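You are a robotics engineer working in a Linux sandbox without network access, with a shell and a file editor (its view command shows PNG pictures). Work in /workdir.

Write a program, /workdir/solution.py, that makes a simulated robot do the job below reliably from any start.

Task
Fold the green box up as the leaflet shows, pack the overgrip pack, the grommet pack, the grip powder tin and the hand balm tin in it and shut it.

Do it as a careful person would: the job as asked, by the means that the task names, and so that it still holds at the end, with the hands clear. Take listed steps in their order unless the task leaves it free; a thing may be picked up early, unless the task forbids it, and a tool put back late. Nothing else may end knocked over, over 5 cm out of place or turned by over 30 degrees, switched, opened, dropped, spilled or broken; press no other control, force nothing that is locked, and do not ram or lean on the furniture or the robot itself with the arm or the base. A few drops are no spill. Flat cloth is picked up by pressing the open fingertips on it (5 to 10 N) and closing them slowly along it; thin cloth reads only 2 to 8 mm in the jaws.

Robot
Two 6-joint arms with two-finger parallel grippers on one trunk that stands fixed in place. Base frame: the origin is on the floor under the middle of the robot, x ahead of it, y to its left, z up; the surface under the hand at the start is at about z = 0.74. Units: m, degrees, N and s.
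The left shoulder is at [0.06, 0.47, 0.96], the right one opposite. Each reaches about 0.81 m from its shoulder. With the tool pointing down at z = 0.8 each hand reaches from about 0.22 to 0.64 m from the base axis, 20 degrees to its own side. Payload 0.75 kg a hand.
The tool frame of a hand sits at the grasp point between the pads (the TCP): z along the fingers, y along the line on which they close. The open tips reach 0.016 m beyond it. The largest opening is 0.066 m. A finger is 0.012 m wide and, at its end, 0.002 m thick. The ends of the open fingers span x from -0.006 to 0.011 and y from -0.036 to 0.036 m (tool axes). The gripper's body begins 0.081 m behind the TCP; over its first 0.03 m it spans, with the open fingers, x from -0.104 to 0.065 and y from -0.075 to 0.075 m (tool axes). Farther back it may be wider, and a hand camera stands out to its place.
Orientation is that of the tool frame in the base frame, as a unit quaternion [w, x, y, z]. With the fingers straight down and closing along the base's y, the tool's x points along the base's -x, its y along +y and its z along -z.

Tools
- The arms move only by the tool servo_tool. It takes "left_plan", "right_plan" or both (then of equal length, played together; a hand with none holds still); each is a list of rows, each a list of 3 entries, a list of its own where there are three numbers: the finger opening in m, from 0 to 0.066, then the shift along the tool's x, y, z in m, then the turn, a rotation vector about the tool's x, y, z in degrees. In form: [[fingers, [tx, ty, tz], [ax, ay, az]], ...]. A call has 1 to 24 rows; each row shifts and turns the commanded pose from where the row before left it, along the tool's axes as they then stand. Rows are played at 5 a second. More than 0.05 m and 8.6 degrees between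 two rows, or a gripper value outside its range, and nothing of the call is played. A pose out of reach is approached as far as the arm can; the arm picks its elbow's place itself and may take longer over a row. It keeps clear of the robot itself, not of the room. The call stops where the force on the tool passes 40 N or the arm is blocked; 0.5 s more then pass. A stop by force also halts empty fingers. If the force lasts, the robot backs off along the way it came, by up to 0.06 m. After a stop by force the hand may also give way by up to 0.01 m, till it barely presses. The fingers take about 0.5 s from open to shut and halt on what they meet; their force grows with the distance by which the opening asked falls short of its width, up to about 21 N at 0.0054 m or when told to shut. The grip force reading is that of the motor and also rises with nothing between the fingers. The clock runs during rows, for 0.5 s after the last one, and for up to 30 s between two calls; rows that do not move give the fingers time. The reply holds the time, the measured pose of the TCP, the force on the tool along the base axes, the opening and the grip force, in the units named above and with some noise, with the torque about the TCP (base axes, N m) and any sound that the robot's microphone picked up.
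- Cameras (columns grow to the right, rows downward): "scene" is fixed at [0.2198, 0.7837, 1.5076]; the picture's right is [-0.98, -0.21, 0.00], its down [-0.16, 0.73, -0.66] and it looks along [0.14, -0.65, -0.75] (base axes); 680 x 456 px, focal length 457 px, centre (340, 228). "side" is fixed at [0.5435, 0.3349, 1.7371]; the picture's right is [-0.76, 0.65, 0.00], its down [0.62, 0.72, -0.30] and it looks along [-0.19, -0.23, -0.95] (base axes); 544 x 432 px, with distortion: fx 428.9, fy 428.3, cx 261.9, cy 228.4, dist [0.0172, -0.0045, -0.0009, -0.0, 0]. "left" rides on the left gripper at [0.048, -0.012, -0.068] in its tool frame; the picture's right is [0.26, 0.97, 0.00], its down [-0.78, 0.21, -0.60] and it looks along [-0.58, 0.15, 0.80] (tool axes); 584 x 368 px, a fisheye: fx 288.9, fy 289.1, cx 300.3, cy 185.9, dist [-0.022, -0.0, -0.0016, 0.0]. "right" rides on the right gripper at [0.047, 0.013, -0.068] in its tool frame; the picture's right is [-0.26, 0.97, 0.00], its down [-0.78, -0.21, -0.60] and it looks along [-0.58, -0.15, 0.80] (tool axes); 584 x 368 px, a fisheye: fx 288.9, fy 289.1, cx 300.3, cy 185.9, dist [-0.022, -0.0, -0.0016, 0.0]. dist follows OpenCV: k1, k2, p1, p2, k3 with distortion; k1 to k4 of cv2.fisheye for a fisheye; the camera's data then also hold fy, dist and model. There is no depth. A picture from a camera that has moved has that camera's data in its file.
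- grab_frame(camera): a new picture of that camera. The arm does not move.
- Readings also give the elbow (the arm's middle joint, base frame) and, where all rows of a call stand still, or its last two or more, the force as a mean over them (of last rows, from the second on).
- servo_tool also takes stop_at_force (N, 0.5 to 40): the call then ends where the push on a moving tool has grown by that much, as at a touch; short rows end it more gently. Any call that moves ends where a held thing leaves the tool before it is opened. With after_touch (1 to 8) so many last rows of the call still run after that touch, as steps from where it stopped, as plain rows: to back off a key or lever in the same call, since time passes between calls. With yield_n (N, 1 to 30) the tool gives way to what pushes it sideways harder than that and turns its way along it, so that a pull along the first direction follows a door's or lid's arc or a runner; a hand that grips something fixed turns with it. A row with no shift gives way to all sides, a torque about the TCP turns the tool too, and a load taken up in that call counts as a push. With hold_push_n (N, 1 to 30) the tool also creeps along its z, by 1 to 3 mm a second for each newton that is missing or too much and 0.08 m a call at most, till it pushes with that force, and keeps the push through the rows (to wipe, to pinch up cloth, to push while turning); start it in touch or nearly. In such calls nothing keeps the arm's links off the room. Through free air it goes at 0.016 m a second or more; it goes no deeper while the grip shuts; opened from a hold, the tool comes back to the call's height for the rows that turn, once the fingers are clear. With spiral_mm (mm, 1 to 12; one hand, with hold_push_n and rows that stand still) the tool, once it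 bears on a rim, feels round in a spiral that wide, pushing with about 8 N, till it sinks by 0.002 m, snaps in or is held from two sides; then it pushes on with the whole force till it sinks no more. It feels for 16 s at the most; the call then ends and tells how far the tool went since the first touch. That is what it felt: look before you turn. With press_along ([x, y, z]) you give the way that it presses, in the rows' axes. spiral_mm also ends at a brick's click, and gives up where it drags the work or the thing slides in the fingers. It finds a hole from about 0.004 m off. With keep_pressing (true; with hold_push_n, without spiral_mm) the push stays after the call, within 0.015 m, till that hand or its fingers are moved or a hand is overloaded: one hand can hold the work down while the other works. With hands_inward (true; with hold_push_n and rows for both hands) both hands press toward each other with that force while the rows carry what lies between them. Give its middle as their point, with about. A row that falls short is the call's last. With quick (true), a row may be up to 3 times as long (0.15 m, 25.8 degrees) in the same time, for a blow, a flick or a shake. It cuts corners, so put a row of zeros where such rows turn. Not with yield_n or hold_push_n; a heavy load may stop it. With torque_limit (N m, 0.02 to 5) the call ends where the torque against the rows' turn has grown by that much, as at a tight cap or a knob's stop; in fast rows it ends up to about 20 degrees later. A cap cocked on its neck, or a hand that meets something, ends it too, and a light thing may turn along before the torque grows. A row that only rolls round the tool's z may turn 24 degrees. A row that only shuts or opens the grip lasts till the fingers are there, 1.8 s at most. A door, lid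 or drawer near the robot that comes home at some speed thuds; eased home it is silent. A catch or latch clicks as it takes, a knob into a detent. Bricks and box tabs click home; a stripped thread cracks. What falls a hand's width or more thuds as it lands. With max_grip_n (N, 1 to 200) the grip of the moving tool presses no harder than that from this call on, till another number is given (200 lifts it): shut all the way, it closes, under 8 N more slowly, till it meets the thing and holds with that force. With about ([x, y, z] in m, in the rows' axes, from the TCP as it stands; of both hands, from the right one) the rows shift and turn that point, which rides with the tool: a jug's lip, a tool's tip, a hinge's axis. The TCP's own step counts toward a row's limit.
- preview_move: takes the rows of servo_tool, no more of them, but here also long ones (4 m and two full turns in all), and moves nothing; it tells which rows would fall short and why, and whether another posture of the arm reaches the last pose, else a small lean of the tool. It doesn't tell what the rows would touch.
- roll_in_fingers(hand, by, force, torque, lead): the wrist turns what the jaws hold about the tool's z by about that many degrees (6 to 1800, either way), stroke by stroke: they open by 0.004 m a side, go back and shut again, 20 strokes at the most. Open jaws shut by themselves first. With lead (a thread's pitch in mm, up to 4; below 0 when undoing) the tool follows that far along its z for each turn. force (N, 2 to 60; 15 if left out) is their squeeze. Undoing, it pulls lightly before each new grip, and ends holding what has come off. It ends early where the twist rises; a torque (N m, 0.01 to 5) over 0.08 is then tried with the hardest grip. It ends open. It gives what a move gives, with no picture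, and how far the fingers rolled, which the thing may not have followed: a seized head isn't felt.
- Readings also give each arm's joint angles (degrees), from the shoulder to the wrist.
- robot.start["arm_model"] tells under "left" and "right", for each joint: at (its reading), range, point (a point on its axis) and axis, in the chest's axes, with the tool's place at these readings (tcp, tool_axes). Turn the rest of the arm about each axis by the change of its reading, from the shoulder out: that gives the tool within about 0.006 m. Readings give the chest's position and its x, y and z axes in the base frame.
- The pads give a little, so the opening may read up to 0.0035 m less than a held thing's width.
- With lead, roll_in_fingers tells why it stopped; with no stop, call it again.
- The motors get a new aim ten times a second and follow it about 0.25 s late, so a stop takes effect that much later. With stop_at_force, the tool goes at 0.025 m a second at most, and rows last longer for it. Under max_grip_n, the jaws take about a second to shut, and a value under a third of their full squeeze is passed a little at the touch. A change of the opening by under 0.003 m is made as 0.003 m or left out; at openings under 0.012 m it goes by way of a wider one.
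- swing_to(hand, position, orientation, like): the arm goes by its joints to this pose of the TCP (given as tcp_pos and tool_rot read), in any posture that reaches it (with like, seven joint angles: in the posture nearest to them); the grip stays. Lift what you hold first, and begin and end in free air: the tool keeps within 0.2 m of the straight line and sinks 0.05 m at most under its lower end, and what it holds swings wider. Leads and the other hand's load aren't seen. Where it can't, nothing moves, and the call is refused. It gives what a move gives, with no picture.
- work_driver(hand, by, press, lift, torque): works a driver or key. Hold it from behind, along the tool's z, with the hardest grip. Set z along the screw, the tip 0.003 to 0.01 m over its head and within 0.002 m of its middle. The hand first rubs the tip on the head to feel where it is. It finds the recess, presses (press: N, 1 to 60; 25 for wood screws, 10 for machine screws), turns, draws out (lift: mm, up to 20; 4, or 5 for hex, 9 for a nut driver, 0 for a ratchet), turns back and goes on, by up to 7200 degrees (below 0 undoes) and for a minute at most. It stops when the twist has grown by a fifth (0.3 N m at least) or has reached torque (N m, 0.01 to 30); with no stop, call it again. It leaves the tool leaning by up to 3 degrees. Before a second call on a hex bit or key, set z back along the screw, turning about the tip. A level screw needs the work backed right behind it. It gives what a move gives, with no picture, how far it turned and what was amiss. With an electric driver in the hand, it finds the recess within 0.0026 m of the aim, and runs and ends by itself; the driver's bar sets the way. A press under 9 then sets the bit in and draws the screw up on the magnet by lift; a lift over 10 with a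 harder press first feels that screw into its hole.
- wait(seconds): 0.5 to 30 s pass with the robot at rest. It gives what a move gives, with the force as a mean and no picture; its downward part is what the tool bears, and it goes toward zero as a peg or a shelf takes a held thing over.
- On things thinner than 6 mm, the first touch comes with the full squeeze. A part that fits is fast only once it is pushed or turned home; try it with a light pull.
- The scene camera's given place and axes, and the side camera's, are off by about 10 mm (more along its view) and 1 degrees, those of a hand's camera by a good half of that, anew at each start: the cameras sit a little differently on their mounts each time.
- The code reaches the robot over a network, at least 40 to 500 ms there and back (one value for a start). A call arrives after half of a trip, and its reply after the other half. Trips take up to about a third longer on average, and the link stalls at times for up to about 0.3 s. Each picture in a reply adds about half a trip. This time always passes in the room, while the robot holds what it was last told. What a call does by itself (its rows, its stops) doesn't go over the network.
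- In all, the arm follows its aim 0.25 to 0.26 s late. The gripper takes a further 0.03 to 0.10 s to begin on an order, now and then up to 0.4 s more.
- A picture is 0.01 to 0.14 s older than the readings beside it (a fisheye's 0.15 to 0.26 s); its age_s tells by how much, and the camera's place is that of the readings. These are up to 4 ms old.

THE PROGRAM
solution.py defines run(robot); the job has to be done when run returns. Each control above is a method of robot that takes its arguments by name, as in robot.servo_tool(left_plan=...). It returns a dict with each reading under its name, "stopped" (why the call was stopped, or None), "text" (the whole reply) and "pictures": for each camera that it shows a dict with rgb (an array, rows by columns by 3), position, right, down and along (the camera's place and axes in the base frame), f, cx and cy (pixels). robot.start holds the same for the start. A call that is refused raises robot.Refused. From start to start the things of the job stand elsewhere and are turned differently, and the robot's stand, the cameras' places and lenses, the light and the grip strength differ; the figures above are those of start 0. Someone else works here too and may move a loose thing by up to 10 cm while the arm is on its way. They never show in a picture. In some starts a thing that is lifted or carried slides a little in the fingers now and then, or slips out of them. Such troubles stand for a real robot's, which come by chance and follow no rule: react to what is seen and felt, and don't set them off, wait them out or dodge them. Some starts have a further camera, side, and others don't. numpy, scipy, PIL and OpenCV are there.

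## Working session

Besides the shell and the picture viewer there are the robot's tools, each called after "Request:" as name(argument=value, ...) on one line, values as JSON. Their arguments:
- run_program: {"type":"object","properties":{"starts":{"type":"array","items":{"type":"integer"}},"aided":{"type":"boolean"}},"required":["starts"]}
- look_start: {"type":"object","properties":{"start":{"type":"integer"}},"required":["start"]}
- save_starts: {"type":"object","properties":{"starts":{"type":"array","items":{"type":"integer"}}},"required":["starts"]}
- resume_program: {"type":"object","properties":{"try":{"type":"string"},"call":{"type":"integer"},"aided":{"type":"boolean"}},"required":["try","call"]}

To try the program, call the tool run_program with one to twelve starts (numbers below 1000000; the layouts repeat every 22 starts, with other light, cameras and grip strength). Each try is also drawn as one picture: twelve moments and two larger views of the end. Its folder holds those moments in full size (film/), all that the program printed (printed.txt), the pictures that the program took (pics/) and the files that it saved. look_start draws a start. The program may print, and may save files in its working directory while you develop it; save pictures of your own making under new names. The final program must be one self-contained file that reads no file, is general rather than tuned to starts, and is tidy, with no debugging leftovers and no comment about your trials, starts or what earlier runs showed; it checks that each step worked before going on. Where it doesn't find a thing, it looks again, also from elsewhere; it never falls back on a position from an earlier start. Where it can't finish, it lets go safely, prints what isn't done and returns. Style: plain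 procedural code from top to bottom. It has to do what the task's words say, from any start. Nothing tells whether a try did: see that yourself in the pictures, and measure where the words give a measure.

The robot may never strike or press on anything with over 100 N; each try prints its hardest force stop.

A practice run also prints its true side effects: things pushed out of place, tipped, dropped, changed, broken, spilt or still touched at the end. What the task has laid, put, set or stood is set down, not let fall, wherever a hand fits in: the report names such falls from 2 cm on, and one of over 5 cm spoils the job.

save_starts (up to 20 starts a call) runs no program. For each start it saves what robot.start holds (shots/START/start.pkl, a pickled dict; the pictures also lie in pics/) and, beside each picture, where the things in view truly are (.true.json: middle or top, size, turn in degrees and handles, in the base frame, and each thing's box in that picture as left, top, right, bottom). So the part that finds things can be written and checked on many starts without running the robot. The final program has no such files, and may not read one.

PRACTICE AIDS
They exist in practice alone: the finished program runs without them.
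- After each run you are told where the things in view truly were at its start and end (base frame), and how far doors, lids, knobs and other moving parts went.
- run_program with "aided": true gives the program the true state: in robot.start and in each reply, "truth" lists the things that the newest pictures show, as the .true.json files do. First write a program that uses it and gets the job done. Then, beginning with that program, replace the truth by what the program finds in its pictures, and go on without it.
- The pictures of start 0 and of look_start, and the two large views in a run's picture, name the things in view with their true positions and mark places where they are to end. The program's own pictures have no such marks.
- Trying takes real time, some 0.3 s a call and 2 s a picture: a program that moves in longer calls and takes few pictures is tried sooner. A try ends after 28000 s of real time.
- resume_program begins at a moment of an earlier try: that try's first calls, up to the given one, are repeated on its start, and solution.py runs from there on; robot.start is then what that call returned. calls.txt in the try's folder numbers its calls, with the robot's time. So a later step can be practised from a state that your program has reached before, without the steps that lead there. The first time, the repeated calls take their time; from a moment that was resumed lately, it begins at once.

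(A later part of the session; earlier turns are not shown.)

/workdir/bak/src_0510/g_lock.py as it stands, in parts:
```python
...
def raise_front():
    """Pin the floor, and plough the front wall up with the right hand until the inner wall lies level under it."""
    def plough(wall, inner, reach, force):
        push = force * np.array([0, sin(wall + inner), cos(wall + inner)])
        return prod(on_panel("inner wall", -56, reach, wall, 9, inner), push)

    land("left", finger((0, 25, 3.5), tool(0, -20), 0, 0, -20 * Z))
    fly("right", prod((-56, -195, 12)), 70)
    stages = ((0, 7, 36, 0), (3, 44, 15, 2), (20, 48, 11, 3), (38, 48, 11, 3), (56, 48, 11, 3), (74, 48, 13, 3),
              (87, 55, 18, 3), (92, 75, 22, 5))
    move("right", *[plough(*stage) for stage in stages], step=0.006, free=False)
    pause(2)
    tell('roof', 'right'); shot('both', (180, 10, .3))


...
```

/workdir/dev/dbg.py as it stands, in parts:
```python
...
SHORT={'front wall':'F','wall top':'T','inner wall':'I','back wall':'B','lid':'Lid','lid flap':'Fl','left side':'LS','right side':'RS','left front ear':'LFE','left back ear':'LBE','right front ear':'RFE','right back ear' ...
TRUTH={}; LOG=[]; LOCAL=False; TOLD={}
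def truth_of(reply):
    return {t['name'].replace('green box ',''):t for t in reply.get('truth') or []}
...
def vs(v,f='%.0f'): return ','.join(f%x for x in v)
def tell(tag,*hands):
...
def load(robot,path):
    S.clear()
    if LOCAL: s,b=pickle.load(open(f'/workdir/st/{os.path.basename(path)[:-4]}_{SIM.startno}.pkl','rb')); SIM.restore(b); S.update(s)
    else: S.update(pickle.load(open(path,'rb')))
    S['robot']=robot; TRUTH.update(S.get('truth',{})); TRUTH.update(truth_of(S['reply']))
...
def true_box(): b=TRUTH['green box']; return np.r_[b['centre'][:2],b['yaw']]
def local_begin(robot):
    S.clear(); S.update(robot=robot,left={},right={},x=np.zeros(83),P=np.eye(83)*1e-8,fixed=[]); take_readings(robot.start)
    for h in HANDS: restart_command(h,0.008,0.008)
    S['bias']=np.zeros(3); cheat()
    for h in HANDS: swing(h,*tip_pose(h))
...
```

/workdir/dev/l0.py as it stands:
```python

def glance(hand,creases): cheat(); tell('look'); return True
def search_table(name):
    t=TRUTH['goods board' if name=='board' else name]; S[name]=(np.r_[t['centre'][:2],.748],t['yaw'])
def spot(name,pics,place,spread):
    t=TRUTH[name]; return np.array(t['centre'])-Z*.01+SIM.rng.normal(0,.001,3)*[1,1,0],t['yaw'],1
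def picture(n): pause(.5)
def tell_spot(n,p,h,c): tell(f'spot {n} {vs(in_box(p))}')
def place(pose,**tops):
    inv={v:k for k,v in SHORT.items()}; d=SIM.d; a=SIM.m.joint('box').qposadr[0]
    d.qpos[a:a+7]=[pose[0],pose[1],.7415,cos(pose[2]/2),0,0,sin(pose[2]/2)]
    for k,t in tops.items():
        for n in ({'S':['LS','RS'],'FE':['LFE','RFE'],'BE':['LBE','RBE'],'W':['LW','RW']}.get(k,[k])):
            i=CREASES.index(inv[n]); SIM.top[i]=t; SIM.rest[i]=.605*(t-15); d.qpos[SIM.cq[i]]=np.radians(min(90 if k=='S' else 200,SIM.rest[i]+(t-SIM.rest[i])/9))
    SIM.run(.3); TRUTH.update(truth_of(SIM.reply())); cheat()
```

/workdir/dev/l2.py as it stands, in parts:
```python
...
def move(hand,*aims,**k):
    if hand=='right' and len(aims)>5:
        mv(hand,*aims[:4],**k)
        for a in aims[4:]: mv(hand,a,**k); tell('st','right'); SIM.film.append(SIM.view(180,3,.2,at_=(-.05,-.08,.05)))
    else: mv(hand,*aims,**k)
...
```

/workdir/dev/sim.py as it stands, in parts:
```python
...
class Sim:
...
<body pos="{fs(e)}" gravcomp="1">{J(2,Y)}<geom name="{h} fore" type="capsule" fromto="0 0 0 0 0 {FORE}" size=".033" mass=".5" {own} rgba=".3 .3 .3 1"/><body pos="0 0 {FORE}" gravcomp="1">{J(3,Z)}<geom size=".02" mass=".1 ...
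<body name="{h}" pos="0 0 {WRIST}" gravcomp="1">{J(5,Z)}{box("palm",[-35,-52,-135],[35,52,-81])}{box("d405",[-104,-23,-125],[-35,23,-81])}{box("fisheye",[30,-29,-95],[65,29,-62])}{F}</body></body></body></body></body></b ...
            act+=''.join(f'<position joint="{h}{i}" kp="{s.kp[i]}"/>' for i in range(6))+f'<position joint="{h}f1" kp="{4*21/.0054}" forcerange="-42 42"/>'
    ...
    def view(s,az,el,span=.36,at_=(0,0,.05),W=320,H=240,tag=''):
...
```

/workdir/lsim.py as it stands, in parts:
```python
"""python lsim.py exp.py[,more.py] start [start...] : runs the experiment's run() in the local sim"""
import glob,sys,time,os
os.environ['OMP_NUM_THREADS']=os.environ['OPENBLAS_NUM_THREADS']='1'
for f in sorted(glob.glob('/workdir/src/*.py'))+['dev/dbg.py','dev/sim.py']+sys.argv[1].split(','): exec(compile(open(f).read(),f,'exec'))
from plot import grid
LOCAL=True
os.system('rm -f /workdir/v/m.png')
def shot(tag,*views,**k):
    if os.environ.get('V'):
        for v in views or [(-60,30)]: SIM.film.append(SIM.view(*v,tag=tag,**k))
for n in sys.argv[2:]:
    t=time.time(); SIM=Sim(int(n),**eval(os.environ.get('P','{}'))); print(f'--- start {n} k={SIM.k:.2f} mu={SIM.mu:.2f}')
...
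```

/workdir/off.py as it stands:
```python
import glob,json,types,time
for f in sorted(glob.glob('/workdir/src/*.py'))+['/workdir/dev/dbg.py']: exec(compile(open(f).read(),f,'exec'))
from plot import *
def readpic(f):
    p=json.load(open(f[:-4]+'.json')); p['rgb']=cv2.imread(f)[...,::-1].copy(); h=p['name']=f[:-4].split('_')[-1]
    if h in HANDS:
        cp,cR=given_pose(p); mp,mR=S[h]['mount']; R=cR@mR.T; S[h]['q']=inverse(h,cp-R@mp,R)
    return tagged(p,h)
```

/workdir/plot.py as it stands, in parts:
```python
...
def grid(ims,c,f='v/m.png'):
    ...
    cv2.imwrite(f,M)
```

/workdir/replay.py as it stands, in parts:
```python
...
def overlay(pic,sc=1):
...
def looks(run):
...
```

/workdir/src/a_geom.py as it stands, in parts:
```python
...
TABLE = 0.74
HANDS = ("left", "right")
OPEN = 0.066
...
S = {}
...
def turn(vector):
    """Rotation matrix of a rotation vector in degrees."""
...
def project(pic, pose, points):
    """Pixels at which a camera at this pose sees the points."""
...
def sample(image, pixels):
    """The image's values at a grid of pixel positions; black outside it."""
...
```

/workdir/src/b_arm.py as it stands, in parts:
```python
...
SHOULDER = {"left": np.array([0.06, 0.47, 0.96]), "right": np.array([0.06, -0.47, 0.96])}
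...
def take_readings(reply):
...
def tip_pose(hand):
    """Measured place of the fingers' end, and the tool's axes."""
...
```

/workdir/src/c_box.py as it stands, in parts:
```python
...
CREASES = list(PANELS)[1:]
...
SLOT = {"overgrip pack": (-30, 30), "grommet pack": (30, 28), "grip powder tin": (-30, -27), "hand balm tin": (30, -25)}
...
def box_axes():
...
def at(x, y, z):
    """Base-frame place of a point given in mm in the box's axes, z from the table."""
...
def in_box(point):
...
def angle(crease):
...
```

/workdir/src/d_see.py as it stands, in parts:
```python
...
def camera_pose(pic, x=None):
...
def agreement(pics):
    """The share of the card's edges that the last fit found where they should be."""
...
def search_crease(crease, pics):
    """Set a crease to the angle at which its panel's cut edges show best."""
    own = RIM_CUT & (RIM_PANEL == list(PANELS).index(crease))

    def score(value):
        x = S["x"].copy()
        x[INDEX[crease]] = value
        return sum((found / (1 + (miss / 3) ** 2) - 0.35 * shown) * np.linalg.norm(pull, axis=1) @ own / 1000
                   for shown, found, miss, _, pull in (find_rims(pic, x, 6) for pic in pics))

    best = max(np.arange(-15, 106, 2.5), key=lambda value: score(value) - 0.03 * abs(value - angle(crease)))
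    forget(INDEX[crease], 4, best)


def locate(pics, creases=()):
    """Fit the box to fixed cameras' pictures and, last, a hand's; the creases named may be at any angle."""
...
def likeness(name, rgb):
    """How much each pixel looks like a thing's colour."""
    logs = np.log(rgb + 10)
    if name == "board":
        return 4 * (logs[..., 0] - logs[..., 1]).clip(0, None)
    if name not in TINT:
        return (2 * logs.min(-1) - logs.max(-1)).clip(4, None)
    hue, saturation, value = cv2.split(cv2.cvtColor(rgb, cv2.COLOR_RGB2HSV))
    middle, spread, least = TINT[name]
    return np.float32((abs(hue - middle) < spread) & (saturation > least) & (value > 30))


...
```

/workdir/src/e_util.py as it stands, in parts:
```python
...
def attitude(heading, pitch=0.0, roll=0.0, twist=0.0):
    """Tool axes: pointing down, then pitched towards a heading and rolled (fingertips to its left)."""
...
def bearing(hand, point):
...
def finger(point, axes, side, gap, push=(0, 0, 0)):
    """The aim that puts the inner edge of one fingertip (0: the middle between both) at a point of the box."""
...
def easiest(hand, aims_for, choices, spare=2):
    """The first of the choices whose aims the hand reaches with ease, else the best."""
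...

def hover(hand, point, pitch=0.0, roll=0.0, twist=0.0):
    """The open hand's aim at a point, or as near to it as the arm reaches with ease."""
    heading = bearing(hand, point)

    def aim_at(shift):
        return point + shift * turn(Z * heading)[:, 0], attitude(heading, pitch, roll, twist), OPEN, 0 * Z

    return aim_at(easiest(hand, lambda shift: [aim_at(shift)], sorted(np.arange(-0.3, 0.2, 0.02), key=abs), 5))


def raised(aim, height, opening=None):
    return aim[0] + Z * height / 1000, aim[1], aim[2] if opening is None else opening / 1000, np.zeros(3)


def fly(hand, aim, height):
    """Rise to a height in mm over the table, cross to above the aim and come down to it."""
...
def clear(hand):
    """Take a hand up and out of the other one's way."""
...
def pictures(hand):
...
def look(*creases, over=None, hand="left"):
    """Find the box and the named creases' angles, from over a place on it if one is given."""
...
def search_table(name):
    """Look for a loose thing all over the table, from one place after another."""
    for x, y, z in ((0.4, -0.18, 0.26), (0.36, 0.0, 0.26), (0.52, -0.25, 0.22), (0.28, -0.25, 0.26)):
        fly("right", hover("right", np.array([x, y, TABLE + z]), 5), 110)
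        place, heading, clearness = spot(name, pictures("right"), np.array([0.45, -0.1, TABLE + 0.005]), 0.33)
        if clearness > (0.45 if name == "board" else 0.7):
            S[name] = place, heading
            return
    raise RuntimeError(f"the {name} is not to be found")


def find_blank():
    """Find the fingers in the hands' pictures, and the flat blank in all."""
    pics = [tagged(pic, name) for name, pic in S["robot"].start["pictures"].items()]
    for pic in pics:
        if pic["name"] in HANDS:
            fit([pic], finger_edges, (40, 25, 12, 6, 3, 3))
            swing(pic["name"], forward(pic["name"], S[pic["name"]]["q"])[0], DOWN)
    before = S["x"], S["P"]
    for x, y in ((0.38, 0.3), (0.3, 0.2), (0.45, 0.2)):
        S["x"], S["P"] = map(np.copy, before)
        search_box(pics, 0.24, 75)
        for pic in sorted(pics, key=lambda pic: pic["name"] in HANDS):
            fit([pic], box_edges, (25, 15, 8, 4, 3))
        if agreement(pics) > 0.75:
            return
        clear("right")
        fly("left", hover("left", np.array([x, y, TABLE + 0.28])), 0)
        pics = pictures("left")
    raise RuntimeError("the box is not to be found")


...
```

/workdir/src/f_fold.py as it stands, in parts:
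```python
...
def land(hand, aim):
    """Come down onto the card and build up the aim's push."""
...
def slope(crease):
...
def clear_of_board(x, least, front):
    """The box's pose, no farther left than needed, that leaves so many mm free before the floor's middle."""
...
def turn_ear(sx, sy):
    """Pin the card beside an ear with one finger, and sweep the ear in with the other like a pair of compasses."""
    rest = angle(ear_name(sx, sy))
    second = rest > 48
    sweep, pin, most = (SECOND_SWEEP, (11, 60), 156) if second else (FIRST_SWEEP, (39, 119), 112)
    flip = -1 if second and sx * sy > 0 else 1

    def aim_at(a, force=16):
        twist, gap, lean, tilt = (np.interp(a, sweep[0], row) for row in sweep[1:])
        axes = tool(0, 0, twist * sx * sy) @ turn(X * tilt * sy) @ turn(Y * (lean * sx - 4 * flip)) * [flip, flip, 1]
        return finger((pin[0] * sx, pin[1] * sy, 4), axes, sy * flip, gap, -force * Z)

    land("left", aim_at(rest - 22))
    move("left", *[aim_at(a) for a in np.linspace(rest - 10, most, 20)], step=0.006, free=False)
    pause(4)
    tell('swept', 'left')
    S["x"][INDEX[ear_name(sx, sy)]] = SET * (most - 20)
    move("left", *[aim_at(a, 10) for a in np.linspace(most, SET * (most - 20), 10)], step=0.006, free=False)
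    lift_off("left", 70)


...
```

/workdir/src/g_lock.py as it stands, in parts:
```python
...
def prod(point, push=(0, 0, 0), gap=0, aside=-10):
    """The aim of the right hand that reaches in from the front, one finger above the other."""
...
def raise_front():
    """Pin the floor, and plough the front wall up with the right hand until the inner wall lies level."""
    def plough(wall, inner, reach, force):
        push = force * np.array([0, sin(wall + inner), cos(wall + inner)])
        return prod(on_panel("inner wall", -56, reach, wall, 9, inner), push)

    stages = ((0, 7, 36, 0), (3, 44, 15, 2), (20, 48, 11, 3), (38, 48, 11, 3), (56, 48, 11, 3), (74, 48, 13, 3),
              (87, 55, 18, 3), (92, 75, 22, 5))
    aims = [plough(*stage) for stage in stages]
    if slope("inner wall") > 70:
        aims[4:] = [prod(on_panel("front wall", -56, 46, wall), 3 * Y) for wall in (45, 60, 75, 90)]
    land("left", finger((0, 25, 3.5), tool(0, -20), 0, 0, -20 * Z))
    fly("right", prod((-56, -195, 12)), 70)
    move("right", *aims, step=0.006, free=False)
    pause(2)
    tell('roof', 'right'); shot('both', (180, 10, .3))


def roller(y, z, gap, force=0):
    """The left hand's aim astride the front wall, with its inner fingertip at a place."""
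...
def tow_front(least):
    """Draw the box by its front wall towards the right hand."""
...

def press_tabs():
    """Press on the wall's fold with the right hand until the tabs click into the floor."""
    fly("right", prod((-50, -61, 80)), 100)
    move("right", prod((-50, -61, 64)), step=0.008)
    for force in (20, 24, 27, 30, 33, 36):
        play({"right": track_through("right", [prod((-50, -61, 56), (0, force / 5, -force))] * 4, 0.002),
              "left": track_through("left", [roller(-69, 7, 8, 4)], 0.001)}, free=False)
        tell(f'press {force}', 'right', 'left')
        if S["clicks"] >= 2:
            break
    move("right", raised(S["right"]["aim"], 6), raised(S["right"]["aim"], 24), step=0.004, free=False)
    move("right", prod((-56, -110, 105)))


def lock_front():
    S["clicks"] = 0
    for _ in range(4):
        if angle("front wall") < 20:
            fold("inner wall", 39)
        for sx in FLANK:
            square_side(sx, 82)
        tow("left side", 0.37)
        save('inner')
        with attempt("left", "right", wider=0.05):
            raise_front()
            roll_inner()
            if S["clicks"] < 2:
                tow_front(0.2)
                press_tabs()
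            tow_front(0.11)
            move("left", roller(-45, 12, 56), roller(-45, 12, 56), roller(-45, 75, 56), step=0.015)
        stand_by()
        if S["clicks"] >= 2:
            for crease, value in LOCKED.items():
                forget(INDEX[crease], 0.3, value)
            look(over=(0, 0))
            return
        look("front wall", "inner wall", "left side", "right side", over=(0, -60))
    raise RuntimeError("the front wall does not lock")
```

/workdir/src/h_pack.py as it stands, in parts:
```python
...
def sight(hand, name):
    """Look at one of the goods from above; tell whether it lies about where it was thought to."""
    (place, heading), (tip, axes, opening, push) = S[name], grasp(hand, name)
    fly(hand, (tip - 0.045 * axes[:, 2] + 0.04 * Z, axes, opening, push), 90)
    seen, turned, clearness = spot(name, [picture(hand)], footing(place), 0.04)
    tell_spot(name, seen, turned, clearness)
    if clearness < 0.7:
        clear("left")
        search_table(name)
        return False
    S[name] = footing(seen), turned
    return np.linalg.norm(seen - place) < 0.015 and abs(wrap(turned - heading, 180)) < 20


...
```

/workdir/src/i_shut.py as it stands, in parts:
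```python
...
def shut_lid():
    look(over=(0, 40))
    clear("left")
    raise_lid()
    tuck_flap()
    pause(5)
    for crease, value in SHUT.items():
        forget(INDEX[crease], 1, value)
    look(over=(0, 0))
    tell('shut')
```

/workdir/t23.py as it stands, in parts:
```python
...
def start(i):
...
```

```bash
cd /workdir; cat t24.py; cat plot.py | head -20; ls shots | wc -l
```

```text
from t23 import *
import t23
t23.swing=lambda *a:0
for i in range(int(sys.argv[1]),24,2):
    pics,T=start(i); b=T['green box']; tr=np.r_[b['centre'][:2],b['yaw']]
    f0=search_box
    def sb(*a): f0(*a); print(i,vs((S['x'][:3]-tr)*[1e3,1e3,1]),end=' > ')
    t23.search_box=sb
    try: find_blank()
    except Exception as e: print('FAIL',e,end='')
    print(vs((S['x'][:3]-tr)*[1e3,1e3,1]),end=' | ')
import cv2,numpy as np
COL=[(255,0,0),(0,0,255),(0,160,0),(0,0,0),(200,0,200),(0,160,200)]
def plot(series,title='',W=420,H=260,line=False):
    im=np.full((H,W,3),255,np.uint8); xs=np.concatenate([np.ravel(s[0]) for s in series]); ys=np.concatenate([np.ravel(s[1]) for s in series])
    x0,x1,y0,y1=xs.min(),xs.max()+1e-9,ys.min(),ys.max()+1e-9
    f=lambda x,y:(int(40+(x-x0)/(x1-x0)*(W-50)),int(H-20-(y-y0)/(y1-y0)*(H-40)))
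    for t in np.linspace(0,1,5):
        x=x0+t*(x1-x0);y=y0+t*(y1-y0); cv2.line(im,f(x,y0),f(x,y1),(225,)*3); cv2.line(im,f(x0,y),f(x1,y),(225,)*3)
        cv2.putText(im,'%.3g'%x,(f(x,y0)[0]-20,H-5),0,0.35,0); cv2.putText(im,'%.3g'%y,(0,f(x0,y)[1]),0,0.35,0)
    for s,c in zip(series,COL*9):
        pts=[f(x,y) for x,y in zip(*s)]
        for p in pts: cv2.circle(im,p,2,c,-1)
        if line and pts: cv2.polylines(im,[np.array(pts)],False,c)
    cv2.putText(im,title,(50,13),0,0.45,0); return im
def grid(ims,c,f='v/m.png'):
    H=max(i.shape[0] for i in ims);W=max(i.shape[1] for i in ims); M=np.zeros(((len(ims)+c-1)//c*H,c*W,3),np.uint8)
    for k,i in enumerate(ims): M[k//c*H:k//c*H+i.shape[0],k%c*W:k%c*W+i.shape[1]]=i
    cv2.imwrite(f,M)
24
```

View /workdir/v/m.png

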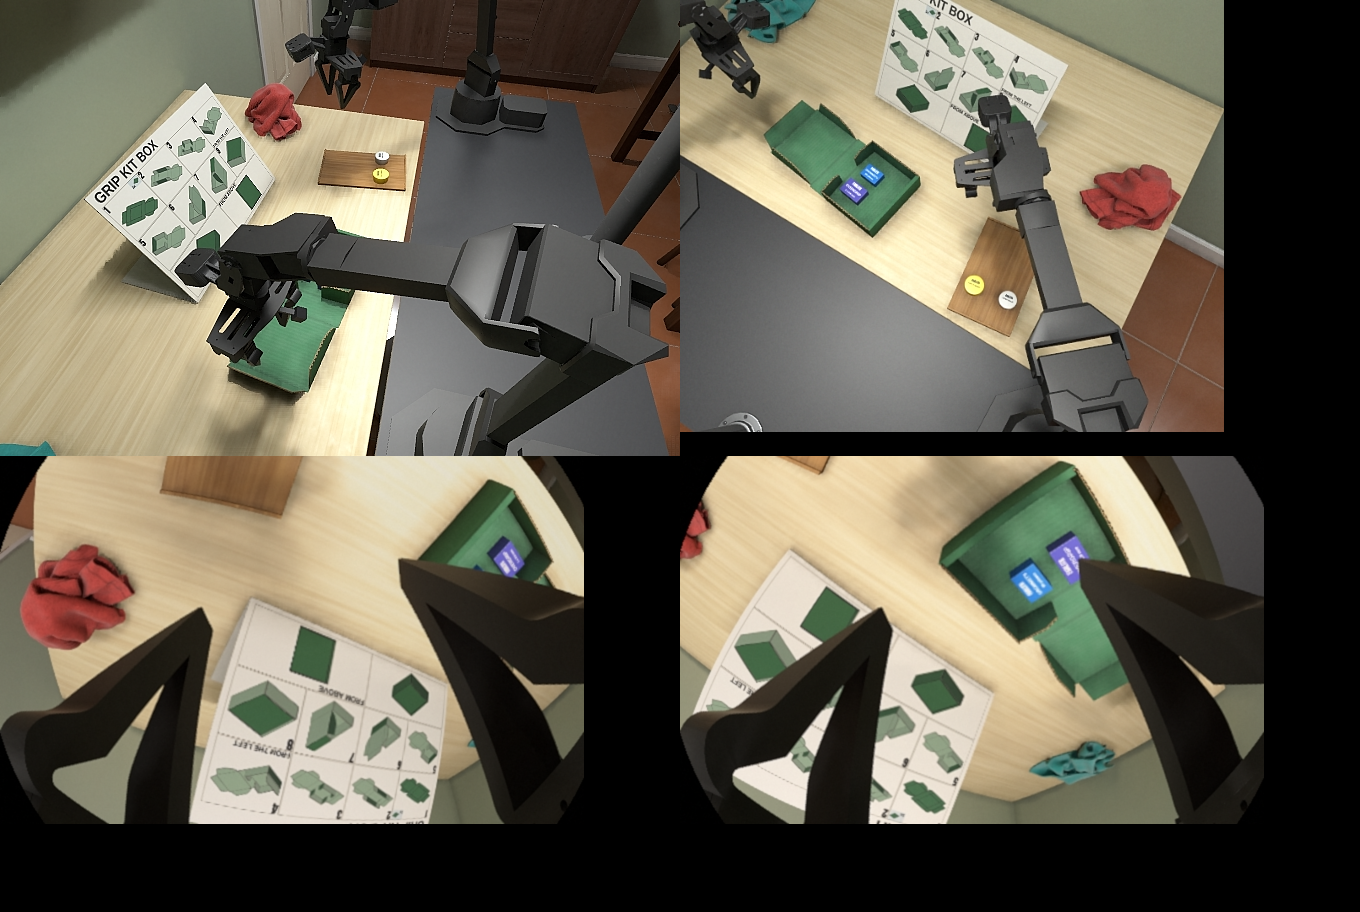

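```bash
cd /workdir; cat t23.py | head -14; cat > t26.py <<'E'
from t23 import *
import t23
t23.swing=lambda *a:0
R={}
for i in range(24):
    pics,T=start(i); find_blank()
    for p in pics:
        if p['name'] in HANDS: continue
        hsv=cv2.cvtColor(p['rgb'],cv2.COLOR_RGB2HSV); pose=camera_pose(p)
        for n in SLOT:
            c,h,s=spot(n,[p],np.array(T[n]['centre'])-Z*.01,.025)
            pts=c+Z*.02+np.array([turn(Z*a)[:,0] for a in range(0,360,20)])*.012
            if s>.3: R.setdefault(n,[]).append([*np.median(sample(hsv,project(p,pose,pts)[None])[0],0),s])
        pts=np.array([at(x,y,0) for x in(-160,160) for y in range(-150,300,30)]); v=sample(hsv,project(p,pose,pts)[None])[0]; v=v[v[:,2]>130]
        R.setdefault('table',[]).append([*np.median(v,0),0])
np.set_printoptions(precision=2)
for n,v in R.items(): v=np.array(v); print(n,len(v)); print(np.percentile(v,[0,5,50,95,100],axis=0).T)
v=np.array(R['grip powder tin']); print(v[v[:,1]<.62]); v=np.array(R['table']); print(v[v[:,0]>46])
E
python t26.py
```

```text
exec(open('/workdir/off.py').read())
def start(i):
    st=pickle.load(open(f'shots/{i}/start.pkl','rb')); begin(types.SimpleNamespace(start=st))
    T=pickle.load(open('layouts.pkl','rb'))[i%22]
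    return [tagged(p,n) for n,p in st['pictures'].items()],T
if __name__=='__main__':
    ims=[]
    for i in range(24):
        pics,T=start(i); c=np.array(T['goods board']['centre']); s=np.arange(-.15,.15,.0015)
        P=np.stack(np.meshgrid(c[0]+s,c[1]-s,[.768]),-1)[:,:,0]
        for p in pics:
            if p['name'] in('scene',): ims.append(np.uint8(sample(p['rgb'],project(p,camera_pose(p),P)))[...,::-1])
        if i%2==0:
            p=[p for p in pics if p['name']=='right'][0]; ims.append(np.uint8(sample(p['rgb'],project(p,camera_pose(p),P)))[...,::-1])
overgrip pack 45
[[210.34 232.74 247.39 264.6  282.49]
 [  0.11   0.17   0.27   0.37   0.44]
 [ 82.2  105.65 173.44 233.81 246.43]
 [  0.38   0.45   0.88   0.95   0.96]]
grommet pack 46
[[ 37.85 201.47 212.48 215.94 216.54]
 [  0.08   0.21   0.42   0.56   0.57]
 [ 54.46 139.   206.29 245.1  253.66]
 [  0.31   0.48   0.91   0.96   0.96]]
grip powder tin 47
[[ 43.97  46.9   50.97  58.79  59.39]
 [  0.4    0.47   0.78   0.89   0.89]
 [ 40.24  92.28 225.1  254.13 254.95]
 [  0.31   0.41   0.88   0.95   0.96]]
hand balm tin 47
[[ 12.74  23.74  42.28 147.88 205.03]
 [  0.     0.     0.08   0.2    0.25]
 [ 88.77 199.85 233.59 255.   255.  ]
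 [  0.47   0.69   0.95   0.99   0.99]]
table 48
[[ 29.87  33.82  39.71  49.75  75.84]
 [  0.12   0.24   0.31   0.39   0.44]
 [133.81 172.67 209.94 254.34 254.8 ]
 [  0.     0.     0.     0.     0.  ]]
[[ 48.34   0.58 123.1    0.62]
 [ 59.39   0.4  254.95   0.36]
 [ 58.73   0.41 254.37   0.31]
 [ 58.82   0.42 249.56   0.39]
 [ 45.45   0.59 185.96   0.62]]
[[ 46.95   0.26 254.44   0.  ]
 [ 62.1    0.12 170.52   0.  ]
 [ 75.84   0.12 185.92   0.  ]
 [ 50.3    0.26 254.65   0.  ]
 [ 48.71   0.24 215.23   0.  ]]
```

```bash
cd /workdir && python - <<'E'
s=open('src/d_see.py').read()
s=s.replace('''    return np.float32((abs(hue - middle) < spread) & (saturation > least) & (value > 30))''','''    bleached = rgb[..., 1] > 235
    return np.float32((abs(hue - middle) < spread) & (saturation > least - 0.45 * least * bleached) & (value > 30))''')
open('src/d_see.py','w').write(s)
s=open('src/e_util.py').read()
a=s.index('def hover'); b=s.index('def raised')
s=s[:a]+'''def hover(hand, point, pitch=0.0, roll=0.0, twist=0.0):
    """The open hand's aim at a point, or as near to it and its tilt as the arm reaches with ease."""
    heading, span = bearing(hand, point), np.linalg.norm((point - SHOULDER[hand])[:2])
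    shifts = sorted((s for s in np.arange(-0.3, 0.3, 0.02) if span + s > 0.22), key=abs)

    def aim_at(choice):
        share, shift = choice
        return point + shift * turn(Z * heading)[:, 0], attitude(heading, share * pitch, share * roll, twist), OPEN, 0 * Z

    choices = [(share, shift) for share in (1, 0.6, 0) for shift in shifts]
    return aim_at(easiest(hand, lambda choice: [aim_at(choice)], choices, 5))


'''+s[b:]
a=s.index('    for x, y, z in ((0.4, -0.18, 0.26)'); b=s.index('            S[name] = place, heading')
s=s[:a]+'''    for x, y, least in ((0.29, -0.23, 0.7), (0.33, -0.06, 0.65), (0.3, -0.4, 0.6), (0.22, -0.15, 0.5)):
        fly("right", hover("right", np.array([x, y, TABLE + 0.2]), -18), 110)
        place, heading, clearness = spot(name, pictures("right"), np.array([0.45, -0.1, TABLE + 0.005]), 0.33)
        if clearness > (0.45 if name == "board" else least):
'''+s[b:]
open('src/e_util.py','w').write(s)
s=open('src/h_pack.py').read()
s=s.replace('if clearness < 0.7:','if clearness < 0.6:')
open('src/h_pack.py','w').write(s)
s=open('src/i_shut.py').read()
s=s.replace('    look(over=(0, 40))\n','    clear("right")\n    look(over=(0, 40))\n')
open('src/i_shut.py','w').write(s)
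s=open('src/g_lock.py').read()
a=s.index('    for force in (20, 24, 27, 30, 33, 36):'); b=s.index("        tell(f'press {force}'")
s=s[:a]+'''    move("left", roller(-73, 8, 0), (S["left"]["aim"][0], None, 0.0105), free=False)
    for force in (18, 23, 27, 31, 34, 37, 40):
        move("right", *[prod((-50, -61, 56), (0, force / 5, -force))] * 4, step=0.002, free=False)
'''+s[b:]
s=s.replace('move("left", roller(-73, 8, 0), (S["left"]["aim"][0], None, 0.0105), free=False)','move("left", roller(-68, 8, 10.5), free=False)')
open('src/g_lock.py','w').write(s)
E
grep -h "spot" runs/053_start*/out.txt | awk '{print $3,($5+0>0?$5:$6)}' | sort | awk '{a[$1]=a[$1]" "$2} END{for(k in a)print k,a[k]}'
cat > t27.py <<'E'
exec(open('replay.py').read().split("if __name")[0])
run,st,want=sys.argv[1],sys.argv[2],int(sys.argv[3]); inv={v:k for k,v in SHORT.items()}; cr=[inv[c] for c in sys.argv[4:]]
S.update(pickle.load(open(f'runs/{run}/{st}.pkl','rb'))); TRUTH.update(S['truth']); L=pickle.load(open(f'runs/{run}/log.pkl','rb'))
for call,pics in looks(run):
    if call!=want: continue
    S['x']=[r for r in L if r['call']==want][0]['x'].copy(); print('before',vs(S['x'][3:17]))
    locate(pics,cr); print('after ',vs(S['x'][3:17]),'%.2f'%agreement(pics)); print('truth ',vs([TRUTH[n]['now'] for n in CREASES]))
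    grid([overlay(p) for p in pics],3); break
E
python t27.py 053_start2 fold_sides 268 RS RFE
```

```text
overgrip  0.77 0.79 0.81 0.82 0.90 0.92 0.94 0.94 0.94 0.96 0.96 0.96 0.96
hand  0.20 0.79 0.81 0.93 0.94 0.95 0.95 0.96 0.97 0.97 0.97 0.98 0.98 0.98 0.99 0.99
grommet  0.81 0.81 0.91 0.92 0.93 0.96 0.96 0.96 0.96 0.96 0.96 0.96 0.96 0.96 0.96 0.96 0.96 0.96
grip  0.96 0.96 0.96 0.96 0.96 0.96 0.96 0.96 0.96 0.96 0.96 0.96 0.96 0.96 0.96
before -0,-0,-0,0,0,0,73,57,86,0,82,86,58,-0
after  -0,-0,-0,0,0,0,73,57,86,0,-10,87,59,-0 0.73
truth  0,0,0,-0,0,0,74,58,87,0,73,87,58,0
```

View /workdir/v/m.png

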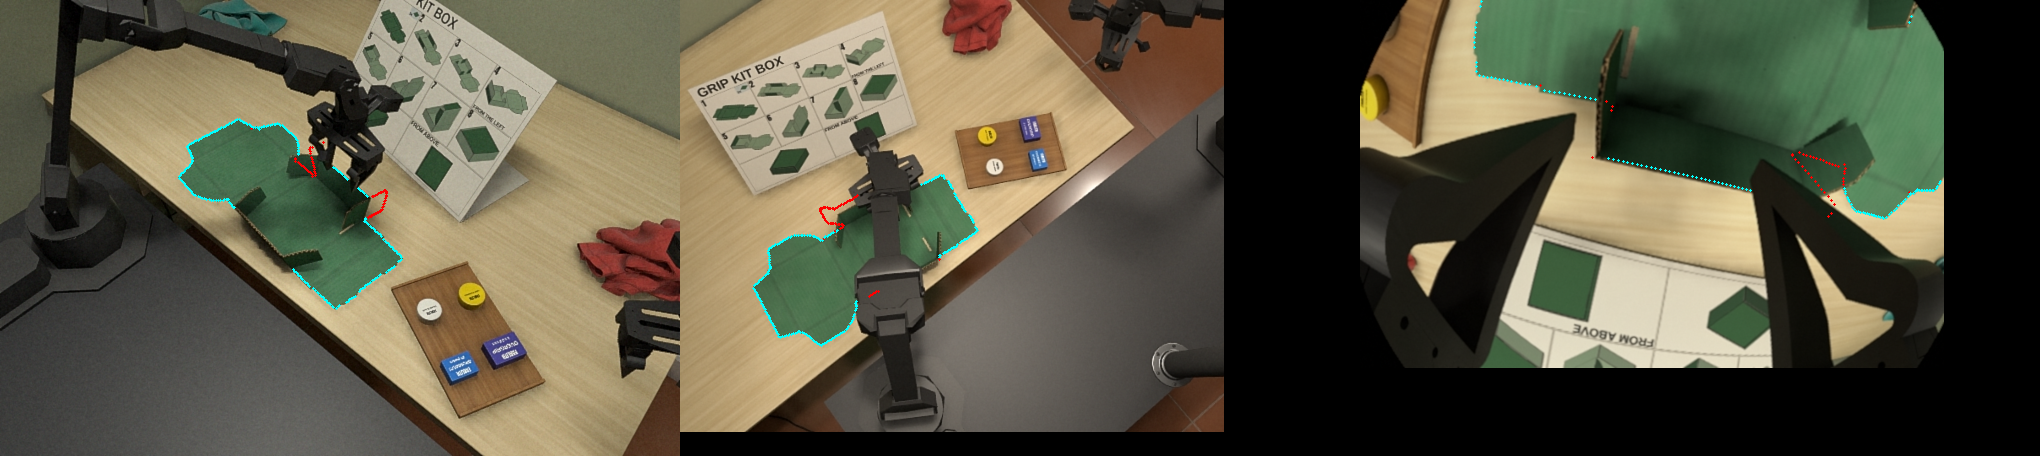

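```bash
cd /workdir && python - <<'E'
s=open('src/d_see.py').read()
s=s.replace('''    best = max(np.arange(-15, 106, 2.5),''','''    least = -15 if "ear" in crease else max(-15, min(angle(crease), 90) - 40)
    best = max(np.arange(least, 106, 2.5),''')
open('src/d_see.py','w').write(s)
E
cat > tr.py <<'E'
"""tr.py run from to names... : truth per call"""
exec(open('off.py').read())
run,a,b=sys.argv[1],int(sys.argv[2]),int(sys.argv[3]); inv={v:k for k,v in SHORT.items()}; h=os.environ.get('H','left')
S.update(left={},right={})
for r in pickle.load(open(f'runs/{run}/log.pkl','rb')):
    TRUTH.update(truth_of(r))
    if a<=r['call']<=b and r['tool']!='grab_frame':
        S['x']=r['x']; take_readings(r); T=truth_of(r)
        print(r['call'],r['tool'][:4],'tip',vs(in_box(tip_pose(h)[0])),'miss',vs(in_box(tip_pose(h)[0])-in_box(r['aim'][h][0])),'g%.0f/%.0f'%(r[h+'_opening']*1e3,r[h+'_finger_force']),'F',vs(r[h+'_contact_force']@box_axes()),'q',vs(S[h]['q']),'box',vs(true_box()*[1e3,1e3,1]),*[f"{n}={T[inv[n]]['now']:.0f}" for n in sys.argv[4:] if inv[n] in T])
E
python tr.py 053_start2 280 289 LS LFE RFE; python tr.py 053_start2 144 148 LS;  python tr.py 053_start5 122 126 LS; python tr.py 053_start5 135 138 LS; grep -h "STOP.*force" runs/053_start3/out.txt | cut -c1-90; grep -l "tin 0.20" runs/053*/out.txt | xargs grep -A1 "tin 0.20" | cut -c1-150
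```

```text
280 serv tip -31,-87,14 miss -2,0,0 g66/0 F 1,0,5 q -40,33,102,-6,54,3 box 387,290,-8 LS=86 LFE=58 RFE=87
281 serv tip -30,-86,7 miss -1,1,1 g66/0 F 7,-3,20 q -40,34,102,-6,53,3 box 387,290,-8 LS=86 LFE=58 RFE=87
282 serv tip -33,-42,16 miss 4,0,1 g66/0 F 12,-6,7 q -42,35,102,8,62,83 box 385,287,-9 LS=73 LFE=148 RFE=86
283 serv tip -33,-42,16 miss 4,0,1 g66/0 F 12,-6,8 q -43,35,102,8,62,83 box 384,287,-9 LS=73 LFE=148 RFE=86
284 wait tip -34,-42,16 miss 3,1,1 g66/0 F 9,-4,9 q -43,34,102,8,62,83 box 384,288,-9 LS=73 LFE=148 RFE=86
285 serv tip -27,-70,7 miss -0,1,1 g38/0 F 6,-5,4 q -40,34,103,-3,53,24 box 374,291,-11 LS=79 LFE=72 RFE=103
286 serv tip -27,-69,75 miss 0,1,-1 g38/0 F 0,0,-10 q -40,25,102,-3,63,24 box 374,291,-10 LS=79 LFE=72 RFE=87
287 serv tip -56,-39,110 miss 0,1,-0 g66/0 F 8,-5,-6 q -37,8,120,-3,51,-30 box 374,291,-10 LS=79 LFE=72 RFE=87
144 serv tip -107,-0,75 miss 2,-0,0 g66/0 F 12,-5,-5 q -36,7,130,-3,41,60 box 410,281,-7 LS=30
145 serv tip -108,0,13 miss 1,0,2 g66/0 F 2,-2,7 q -36,18,133,-3,28,60 box 410,281,-7 LS=30
146 serv tip -108,0,4 miss 0,0,1 g66/0 F 1,-0,24 q -36,19,133,-2,27,59 box 410,281,-7 LS=30
147 serv tip -104,0,4 miss -23,0,-2 g44/4 F 1,0,5 q -36,20,131,-2,28,60 box 410,281,-7 LS=39
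148 serv tip -101,-1,12 miss 3,-1,4 g60/0 F 3,-2,-10 q -36,18,131,-2,29,60 box 416,281,-6 LS=31
122 serv tip -106,1,74 miss 0,1,-1 g66/0 F 11,-7,-5 q -45,10,126,-0,46,48 box 388,228,-8 LS=25
123 serv tip -107,0,10 miss -1,0,-0 g66/0 F 2,-2,6 q -45,21,127,0,34,47 box 388,228,-8 LS=25
124 serv tip -107,1,3 miss -1,1,1 g65/0 F -0,-1,26 q -45,22,127,1,32,46 box 388,227,-7 LS=25
125 serv tip -104,1,4 miss -11,1,-18 g51/1 F 2,-2,-1 q -44,23,125,-2,35,51 box 389,227,-7 LS=30
126 serv tip -100,-1,14 miss 4,-2,6 g66/0 F 4,-2,-10 q -44,21,125,-2,36,50 box 392,227,-7 LS=26
135 serv tip -106,1,9 miss 0,1,-1 g66/0 F 2,-3,5 q -44,21,126,0,34,47 box 392,227,-7 LS=26
136 serv tip -107,2,3 miss -0,2,1 g66/0 F 1,-0,24 q -44,23,126,1,33,46 box 393,227,-7 LS=26
137 serv tip -100,-0,16 miss -7,-0,-5 g50/0 F 11,-4,3 q -35,36,102,-16,71,67 box 400,226,-7 LS=45
138 serv tip -97,-3,28 miss 3,-3,8 g66/0 F 12,-6,-8 q -35,34,102,-16,72,67 box 405,225,-6 LS=26
[66] STOP: RS=18 stopped in row 4 (left hand): the force on the tool passed its limit at 4
[431] STOP: T=30 I=91 x=374 y=212 stopped in row 9 (left hand): the force on the tool pass
[468] STOP: T=30 I=91 x=373 y=213 stopped in row 9 (left hand): the force on the tool pass
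[505] STOP: T=30 I=91 LFE=89 RFE=89 x=378 y=213 stopped in row 10 (left hand): the force o
[710] spot hand balm tin 0.20 in -45,-50,3 err -97,302,-5 32:   
[720] spot hand balm tin 0.95 in 95,-337,8 err 2,-2,-0 32:   
```

```bash
cd /workdir; ./lg 053_start3 419 445; ./lg 053_start6 419 470 | cut -c1-700; sed -i 's/box("fisheye",\[30,-29,-95\],\[65,29,-62\])/box("fisheye",[30,-29,-95],[65,29,float(os.environ.get("FZ",-62))])/' dev/sim.py; cat > dev/l3.py <<'E'

def run(robot):
    local_begin(robot); search_table('board'); clear('right')
    for _ in range(3): place(clear_of_board(.38,.2,215),LS=146,RS=120,LFE=102,RFE=148,LBE=148,RBE=102); TOLD.update({SHORT[n]:TRUTH[n]['now'] for n in SHORT if n in TRUTH})
    global move
    mv=move
    def move(hand,*aims,**k):
        if len(aims)==10:
            for i,a in enumerate(aims):
                mv(hand,a,**k); tell('st','left')
                if i in(0,4,6,9): SIM.film.append(SIM.view(-90,20,.25,at_=(0,-.06,.05)))
        else: mv(hand,*aims,**k)
    turn_ear(-1,-1); tell('end')
E
FZ=-55 V=4 python lsim.py dev/l0.py,dev/l3.py 2 | ./flt 150
```

```text
[426] roof: F=91 RS=85 LFE=92 RFE=92 |r miss -2,-1,-2 g0/20 F -3,-22,6  [429] both: F=58 T=32 I=89 LS=90 RS=90 LFE=88 RFE=88 x=367 y=225 yaw=-11 |l miss 2,-1,11 g56/3 F 2,-1,26  [431] STOP: T=30 I=91 x=374 y=212 stopped in row 9 (left hand): the force on the tool passed its limit at 40 N  [431] SETBACK stopped in row 9 (left hand): the force on the tool passed its limit at 40 N  [445] look 0.82 err 5,0,-1 T~-0(33) I~102(72): F=52 T=33 I=72 LS=86 RS=86 LFE=86 RFE=85 y=223  
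[426] roof: F=61 I=72 LFE=90 RFE=95 |r miss -3,-2,-5 g0/24 F -1,-13,7  [429] both: F=58 T=46 I=70 LS=88 RS=87 LFE=86 RFE=91 |l miss -2,-5,10 g56/0 F 1,-4,20  [431] rolling: F=8 T=37 I=60 B=-3 LS=86 RS=79 LFE=84 LBE=85 RFE=36 x=386 y=260 yaw=-13 tilt=2 |l miss 0,-0,0 g28/0 F -12,10,4  [432] pinched: F=5 T=50 I=42 RS=74 RFE=27 RBE=85 x=380 yaw=-10 |l miss 1,1,2 g3/33 F -8,9,5  [432] SETBACK the inner wall is not down:  [446] look 0.70 0.70 0.70 err 6,2,0 F~49(20) T~-0(38) I~40(55) RFE~84(53): F=20 T=38 I=55 B=-0 RFE=53 x=383 yaw=-8 tilt=0  [456] look 0.86 err 6,1,0 F~25(17) T~-0(38) I~76(55): F=17 RS=80 x=372  [466] look 0.89 err 6,1,0 F~23(16) T~-0(38) I~82(56): x=363  [469] pinched: LS=89 |l
--- start 2 k=0.14 mu=0.41
[9] swept: LS=73 LFE=149 x=378 y=286 yaw=-8 |l miss 1,1,0 g66/1 |floor/L1:5 L-1/LFE:1 
[10] st: LFE=125 x=363 y=301 yaw=-12 |l miss 0,1,0 g66/0 | 
[11] st: LFE=108 x=357 y=308 yaw=-14 |l miss -1,-0,0 g60/1 |F/L1:2 
[12] st: LS=75 LFE=95 RFE=90 |l miss -0,0,0 g52/4 |F/L1:9 L-1/LFE:3 
[13] st: LFE=90 RFE=91 |l miss -3,1,0 g44/4 |F/L1:12 
[14] st: |l miss -3,1,0 g36/4 |F/L1:13 
[15] st: RFE=98 |l miss -4,1,0 g33/2 |F/L1:12 
[16] st: RFE=103 |l miss -4,1,-0 g33/3 |F/L1:12 
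[17] st: RFE=101 x=359 y=312 |l miss -4,2,-0 g31/0 | 
[18] st: RS=68 |l miss -3,2,-0 g34/0 |F/L1:9 
[19] st: RFE=99 |l miss -2,2,-0 g38/0 |F/L1:6 
[20] end: RFE=89 
sim 41s real 7s hardest 20 
```

View /workdir/v/m.png

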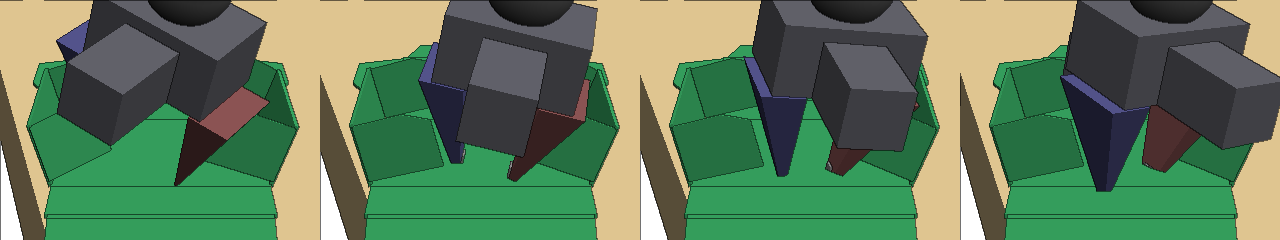

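```bash
cd /workdir && python - <<'E'
s=open('src/f_fold.py').read()
s=s.replace('def aim_at(a, force=16):','def aim_at(a):').replace('axes, sy * flip, gap, -force * Z)','axes, sy * flip, gap, -17 * Z)').replace('aim_at(a, 10) for a','aim_at(a) for a')
open('src/f_fold.py','w').write(s)
s=open('src/g_lock.py').read()
a=s.index('    aims = [plough(*stage)'); b=s.index('    land("left", finger((0, 25')
s=s[:a]+s[b:]
s=s.replace('move("right", *aims, step=0.006','move("right", *[plough(*stage) for stage in stages], step=0.006')
s=s.replace('''            if S["clicks"] < 2:
                tow_front(0.2)
                press_tabs()
''','''            for gap in (10.5, 12, 9.5):
                if S["clicks"] < 2:
                    tow_front(0.2)
                    press_tabs(gap)
''').replace('def press_tabs():','def press_tabs(gap):').replace('roller(-68, 8, 10.5)','roller(gap / 2 - 73, 8, gap)')
s=s.replace('''over=(0, -60))
''','''over=(0, -60))
        if slope("inner wall") > 75:
            break
''')
open('src/g_lock.py','w').write(s)
E
for i in 2 0; do python lsim.py dev/l0.py,dev/l3.py $i | ./flt 90; done; ./mk 053_start23 pack shut_lid
```

```text
--- start 2 k=0.14 mu=0.41
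[9] swept: LS=73 LFE=150 x=378 y=286 yaw=-8 |l miss 1,2,0 g66/1 |floor/L1:6 L-1/LFE:1 
[10] st: |l miss 1,2,0 g66/1 |floor/L1:5 L-1/LFE:1 
[11] st: LFE=143 x=375 y=287 |l miss -2,3,0 g59/6 |floor/L1:17 L-1/LFE:1 
[12] st: LFE=138 |l miss -3,3,0 g51/7 |floor/L1:22 L-1/LFE:1 
[13] st: LFE=131 |l miss -4,3,0 g43/6 |floor/L1:20 L-1/LFE:1 
[14] st: LFE=122 |l miss -5,3,0 g35/6 |floor/L1:22 L-1/LFE:1 
[15] st: LFE=115 |l miss -5,3,0 g33/4 |floor/L1:20 
[16] st: LFE=107 |l miss -7,2,0 g33/5 |floor/L1:21 
[17] st: LFE=99 |l miss -7,1,-0 g30/2 |floor/L1:17 
[18] st: LFE=92 |l miss -7,1,-0 g33/2 |floor/L1:18 
[19] st: LFE=91 |l miss -6,1,-0 g38/2 |floor/L1:11 
[20] end: 
sim 41s real 7s hardest 23 
--- start 0 k=0.17 mu=0.41
[9] swept: LS=74 LFE=148 x=380 y=199 yaw=-8 |l miss 5,1,0 g65/2 |floor/L1:16 L-1/LFE:1 
[10] st: |l miss 5,1,0 g66/2 |floor/L1:18 L-1/LFE:1 
[11] st: LFE=143 x=378 |l miss 3,2,-0 g58/8 |floor/L1:29 L-1/LFE:1 
[12] st: LFE=138 |l miss 1,2,-0 g52/4 |floor/L1:20 L-1/LFE:1 
[13] st: LFE=130 x=376 y=201 |l miss -2,3,0 g44/5 |floor/L1:21 L-1/LFE:1 
[14] st: LFE=122 |l miss -3,3,0 g35/7 |floor/L1:26 L-1/LFE:1 
[15] st: LFE=116 |l miss -4,3,0 g33/5 |floor/L1:24 L-1/LFE:1 
[16] st: LFE=107 |l miss -5,2,0 g33/5 |floor/L1:26 L-1/LFE:1 
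[17] st: LFE=100 |l miss -5,2,0 g30/4 |floor/L1:24 
[18] st: LFE=93 |l miss -4,1,0 g33/4 |floor/L1:24 
[19] st: LFE=89 |l miss -3,0,-0 g38/2 |floor/L1:20 
[20] end: 
sim 40s real 8s hardest 30 
Traceback (most recent call last):
  File "/workdir/lsim.py", line 16, in <module>
    if SIM.film: grid(SIM.film,int(os.environ['V']))
                                   ~~~~~~~~~~^^^^^
  File "<frozen os>", line 717, in __getitem__
KeyError: 'V'
Traceback (most recent call last):
  File "/workdir/lsim.py", line 16, in <module>
    if SIM.film: grid(SIM.film,int(os.environ['V']))
                                   ~~~~~~~~~~^^^^^
KeyError: 'V'
```

Request:
resume_program(try="053_start23", call=736, aided=true)

```text
start 23: the program ran to its end; ended at 1510 s after 60 calls; force stops 0; side effects: none; picture: runs/054_start23/film.png
truly, at the start (base frame, m): green box middle [0.375, 0.03, 0.741], turned 4.0 degrees; overgrip pack middle [0.418, -0.375, 0.758], turned 148.0 degrees; green box inside top [0.374, 0.032, 0.743], turned 4.0 degrees; grommet pack middle [0.35, -0.332, 0.758], turned 148.0 degrees; grip powder tin middle [0.475, -0.287, 0.758], turned 148.0 degrees; hand balm tin middle [0.408, -0.244, 0.758], turned 148.0 degrees; green box left side middle [0.262, 0.022, 0.741], turned to -0.0 degrees (shut 90.0, open 0.0); green box left front ear middle [0.269, -0.08, 0.741], turned to -0.0 degrees (shut 90.0, open 0.0); green box front wall middle [0.382, -0.073, 0.741], turned to -0.0 degrees (shut 90.0, open 0.0); green box left back ear middle [0.255, 0.125, 0.741], turned to 0.0 degrees (shut 90.0, open 0.0); green box wall top middle [0.384, -0.103, 0.741], turned to -0.0 degrees (shut 90.0, open 0.0); green box back wall middle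 [0.367, 0.133, 0.741], turned to -0.0 degrees (shut 90.0, open 0.0); green box inner wall middle [0.386, -0.132, 0.741], turned to -0.0 degrees (shut 90.0, open 0.0); goods board middle [0.415, -0.308, 0.746], turned 148.0 degrees; green box right side middle [0.487, 0.038, 0.741], turned to -0.0 degrees (shut 90.0, open 0.0); green box right front ear middle [0.494, -0.064, 0.741], turned to -0.0 degrees (shut 90.0, open 0.0)
truly, at the end (base frame, m): green box middle [0.361, 0.096, 0.741], turned -7.0 degrees; overgrip pack middle [0.337, 0.135, 0.753], turned -98.0 degrees; green box inside top [0.361, 0.098, 0.743], turned -7.0 degrees; grommet pack middle [0.394, 0.118, 0.753], turned -97.0 degrees; grip powder tin middle [0.326, 0.073, 0.753], turned -160.0 degrees; hand balm tin middle [0.387, 0.066, 0.753], turned -159.0 degrees; green box lid middle [0.361, 0.103, 0.791], turned to 94.2 degrees (shut 90.0, open 0.0); green box wall top middle [0.352, 0.023, 0.795], turned to 79.5 degrees (shut 90.0, open 0.0); green box back wall middle [0.37, 0.173, 0.768], turned to 88.3 degrees (shut 90.0, open 0.0); green box inner wall middle [0.352, 0.027, 0.77], turned to 99.6 degrees (shut 90.0, open 0.0); green box front wall middle [0.352, 0.02, 0.768], turned to 89.6 degrees (shut 90.0, open 0.0); green box right back ear middle [0.426, 0.163, 0.768], turned to 89.5 degrees (shut 90.0, open 0.0); green box lid flap middle [0.353, 0.032, 0.766], turned to 85.7 degrees (shut 90.0, open 0.0); green box right lid wing middle [0.443, 0.091, 0.771], turned to 88.1 degrees (shut 90.0, open 0.0); green box left front ear middle [0.295, 0.03, 0.768], turned to 89.6 degrees (shut 90.0, open 0.0); green box right side middle [0.447, 0.086, 0.768], turned to 89.6 degrees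 (shut 90.0, open 0.0)
truly, parts that move: green box left side turns from 90 (shut) to 0 (open) degrees: -0 at the start, -0 to 147.3 on the way, 89.8 at the end; green box left front ear turns from 90 (shut) to 0 (open) degrees: -0 at the start, -25.5 to 146.7 on the way, 89.6 at the end; green box front wall turns from 90 (shut) to 0 (open) degrees: -0 at the start, -2.1 to 91 on the way, 89.6 at the end; green box left back ear turns from 90 (shut) to 0 (open) degrees: 0 at the start, -25.8 to 149.3 on the way, 89.5 at the end; green box wall top turns from 90 (shut) to 0 (open) degrees: -0 at the start, -0 to 97.3 on the way, 79.5 at the end; green box back wall turns from 90 (shut) to 0 (open) degrees: -0 at the start, -0.2 to 90.4 on the way, 88.3 at the end; green box inner wall turns from 90 (shut) to 0 (open) degrees: -0 at the start, -0 to 107.5 on the way, 99.6 at the end; green box right side turns from 90 (shut) to 0 (open) degrees: -0 at the start, -0 to 144.8 on the way, 89.6 at the end
({hand: track + track[-1:]}, free, **options)
    ~~~~^^^^^^^^^^^^^^^^^^^^^^^^^^^^^^^^^^^^^^^^^^^^^
  File "solution.py", line 270, in play
    raise Setback(stopped)
<run_path>.Setback: out of reach
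```

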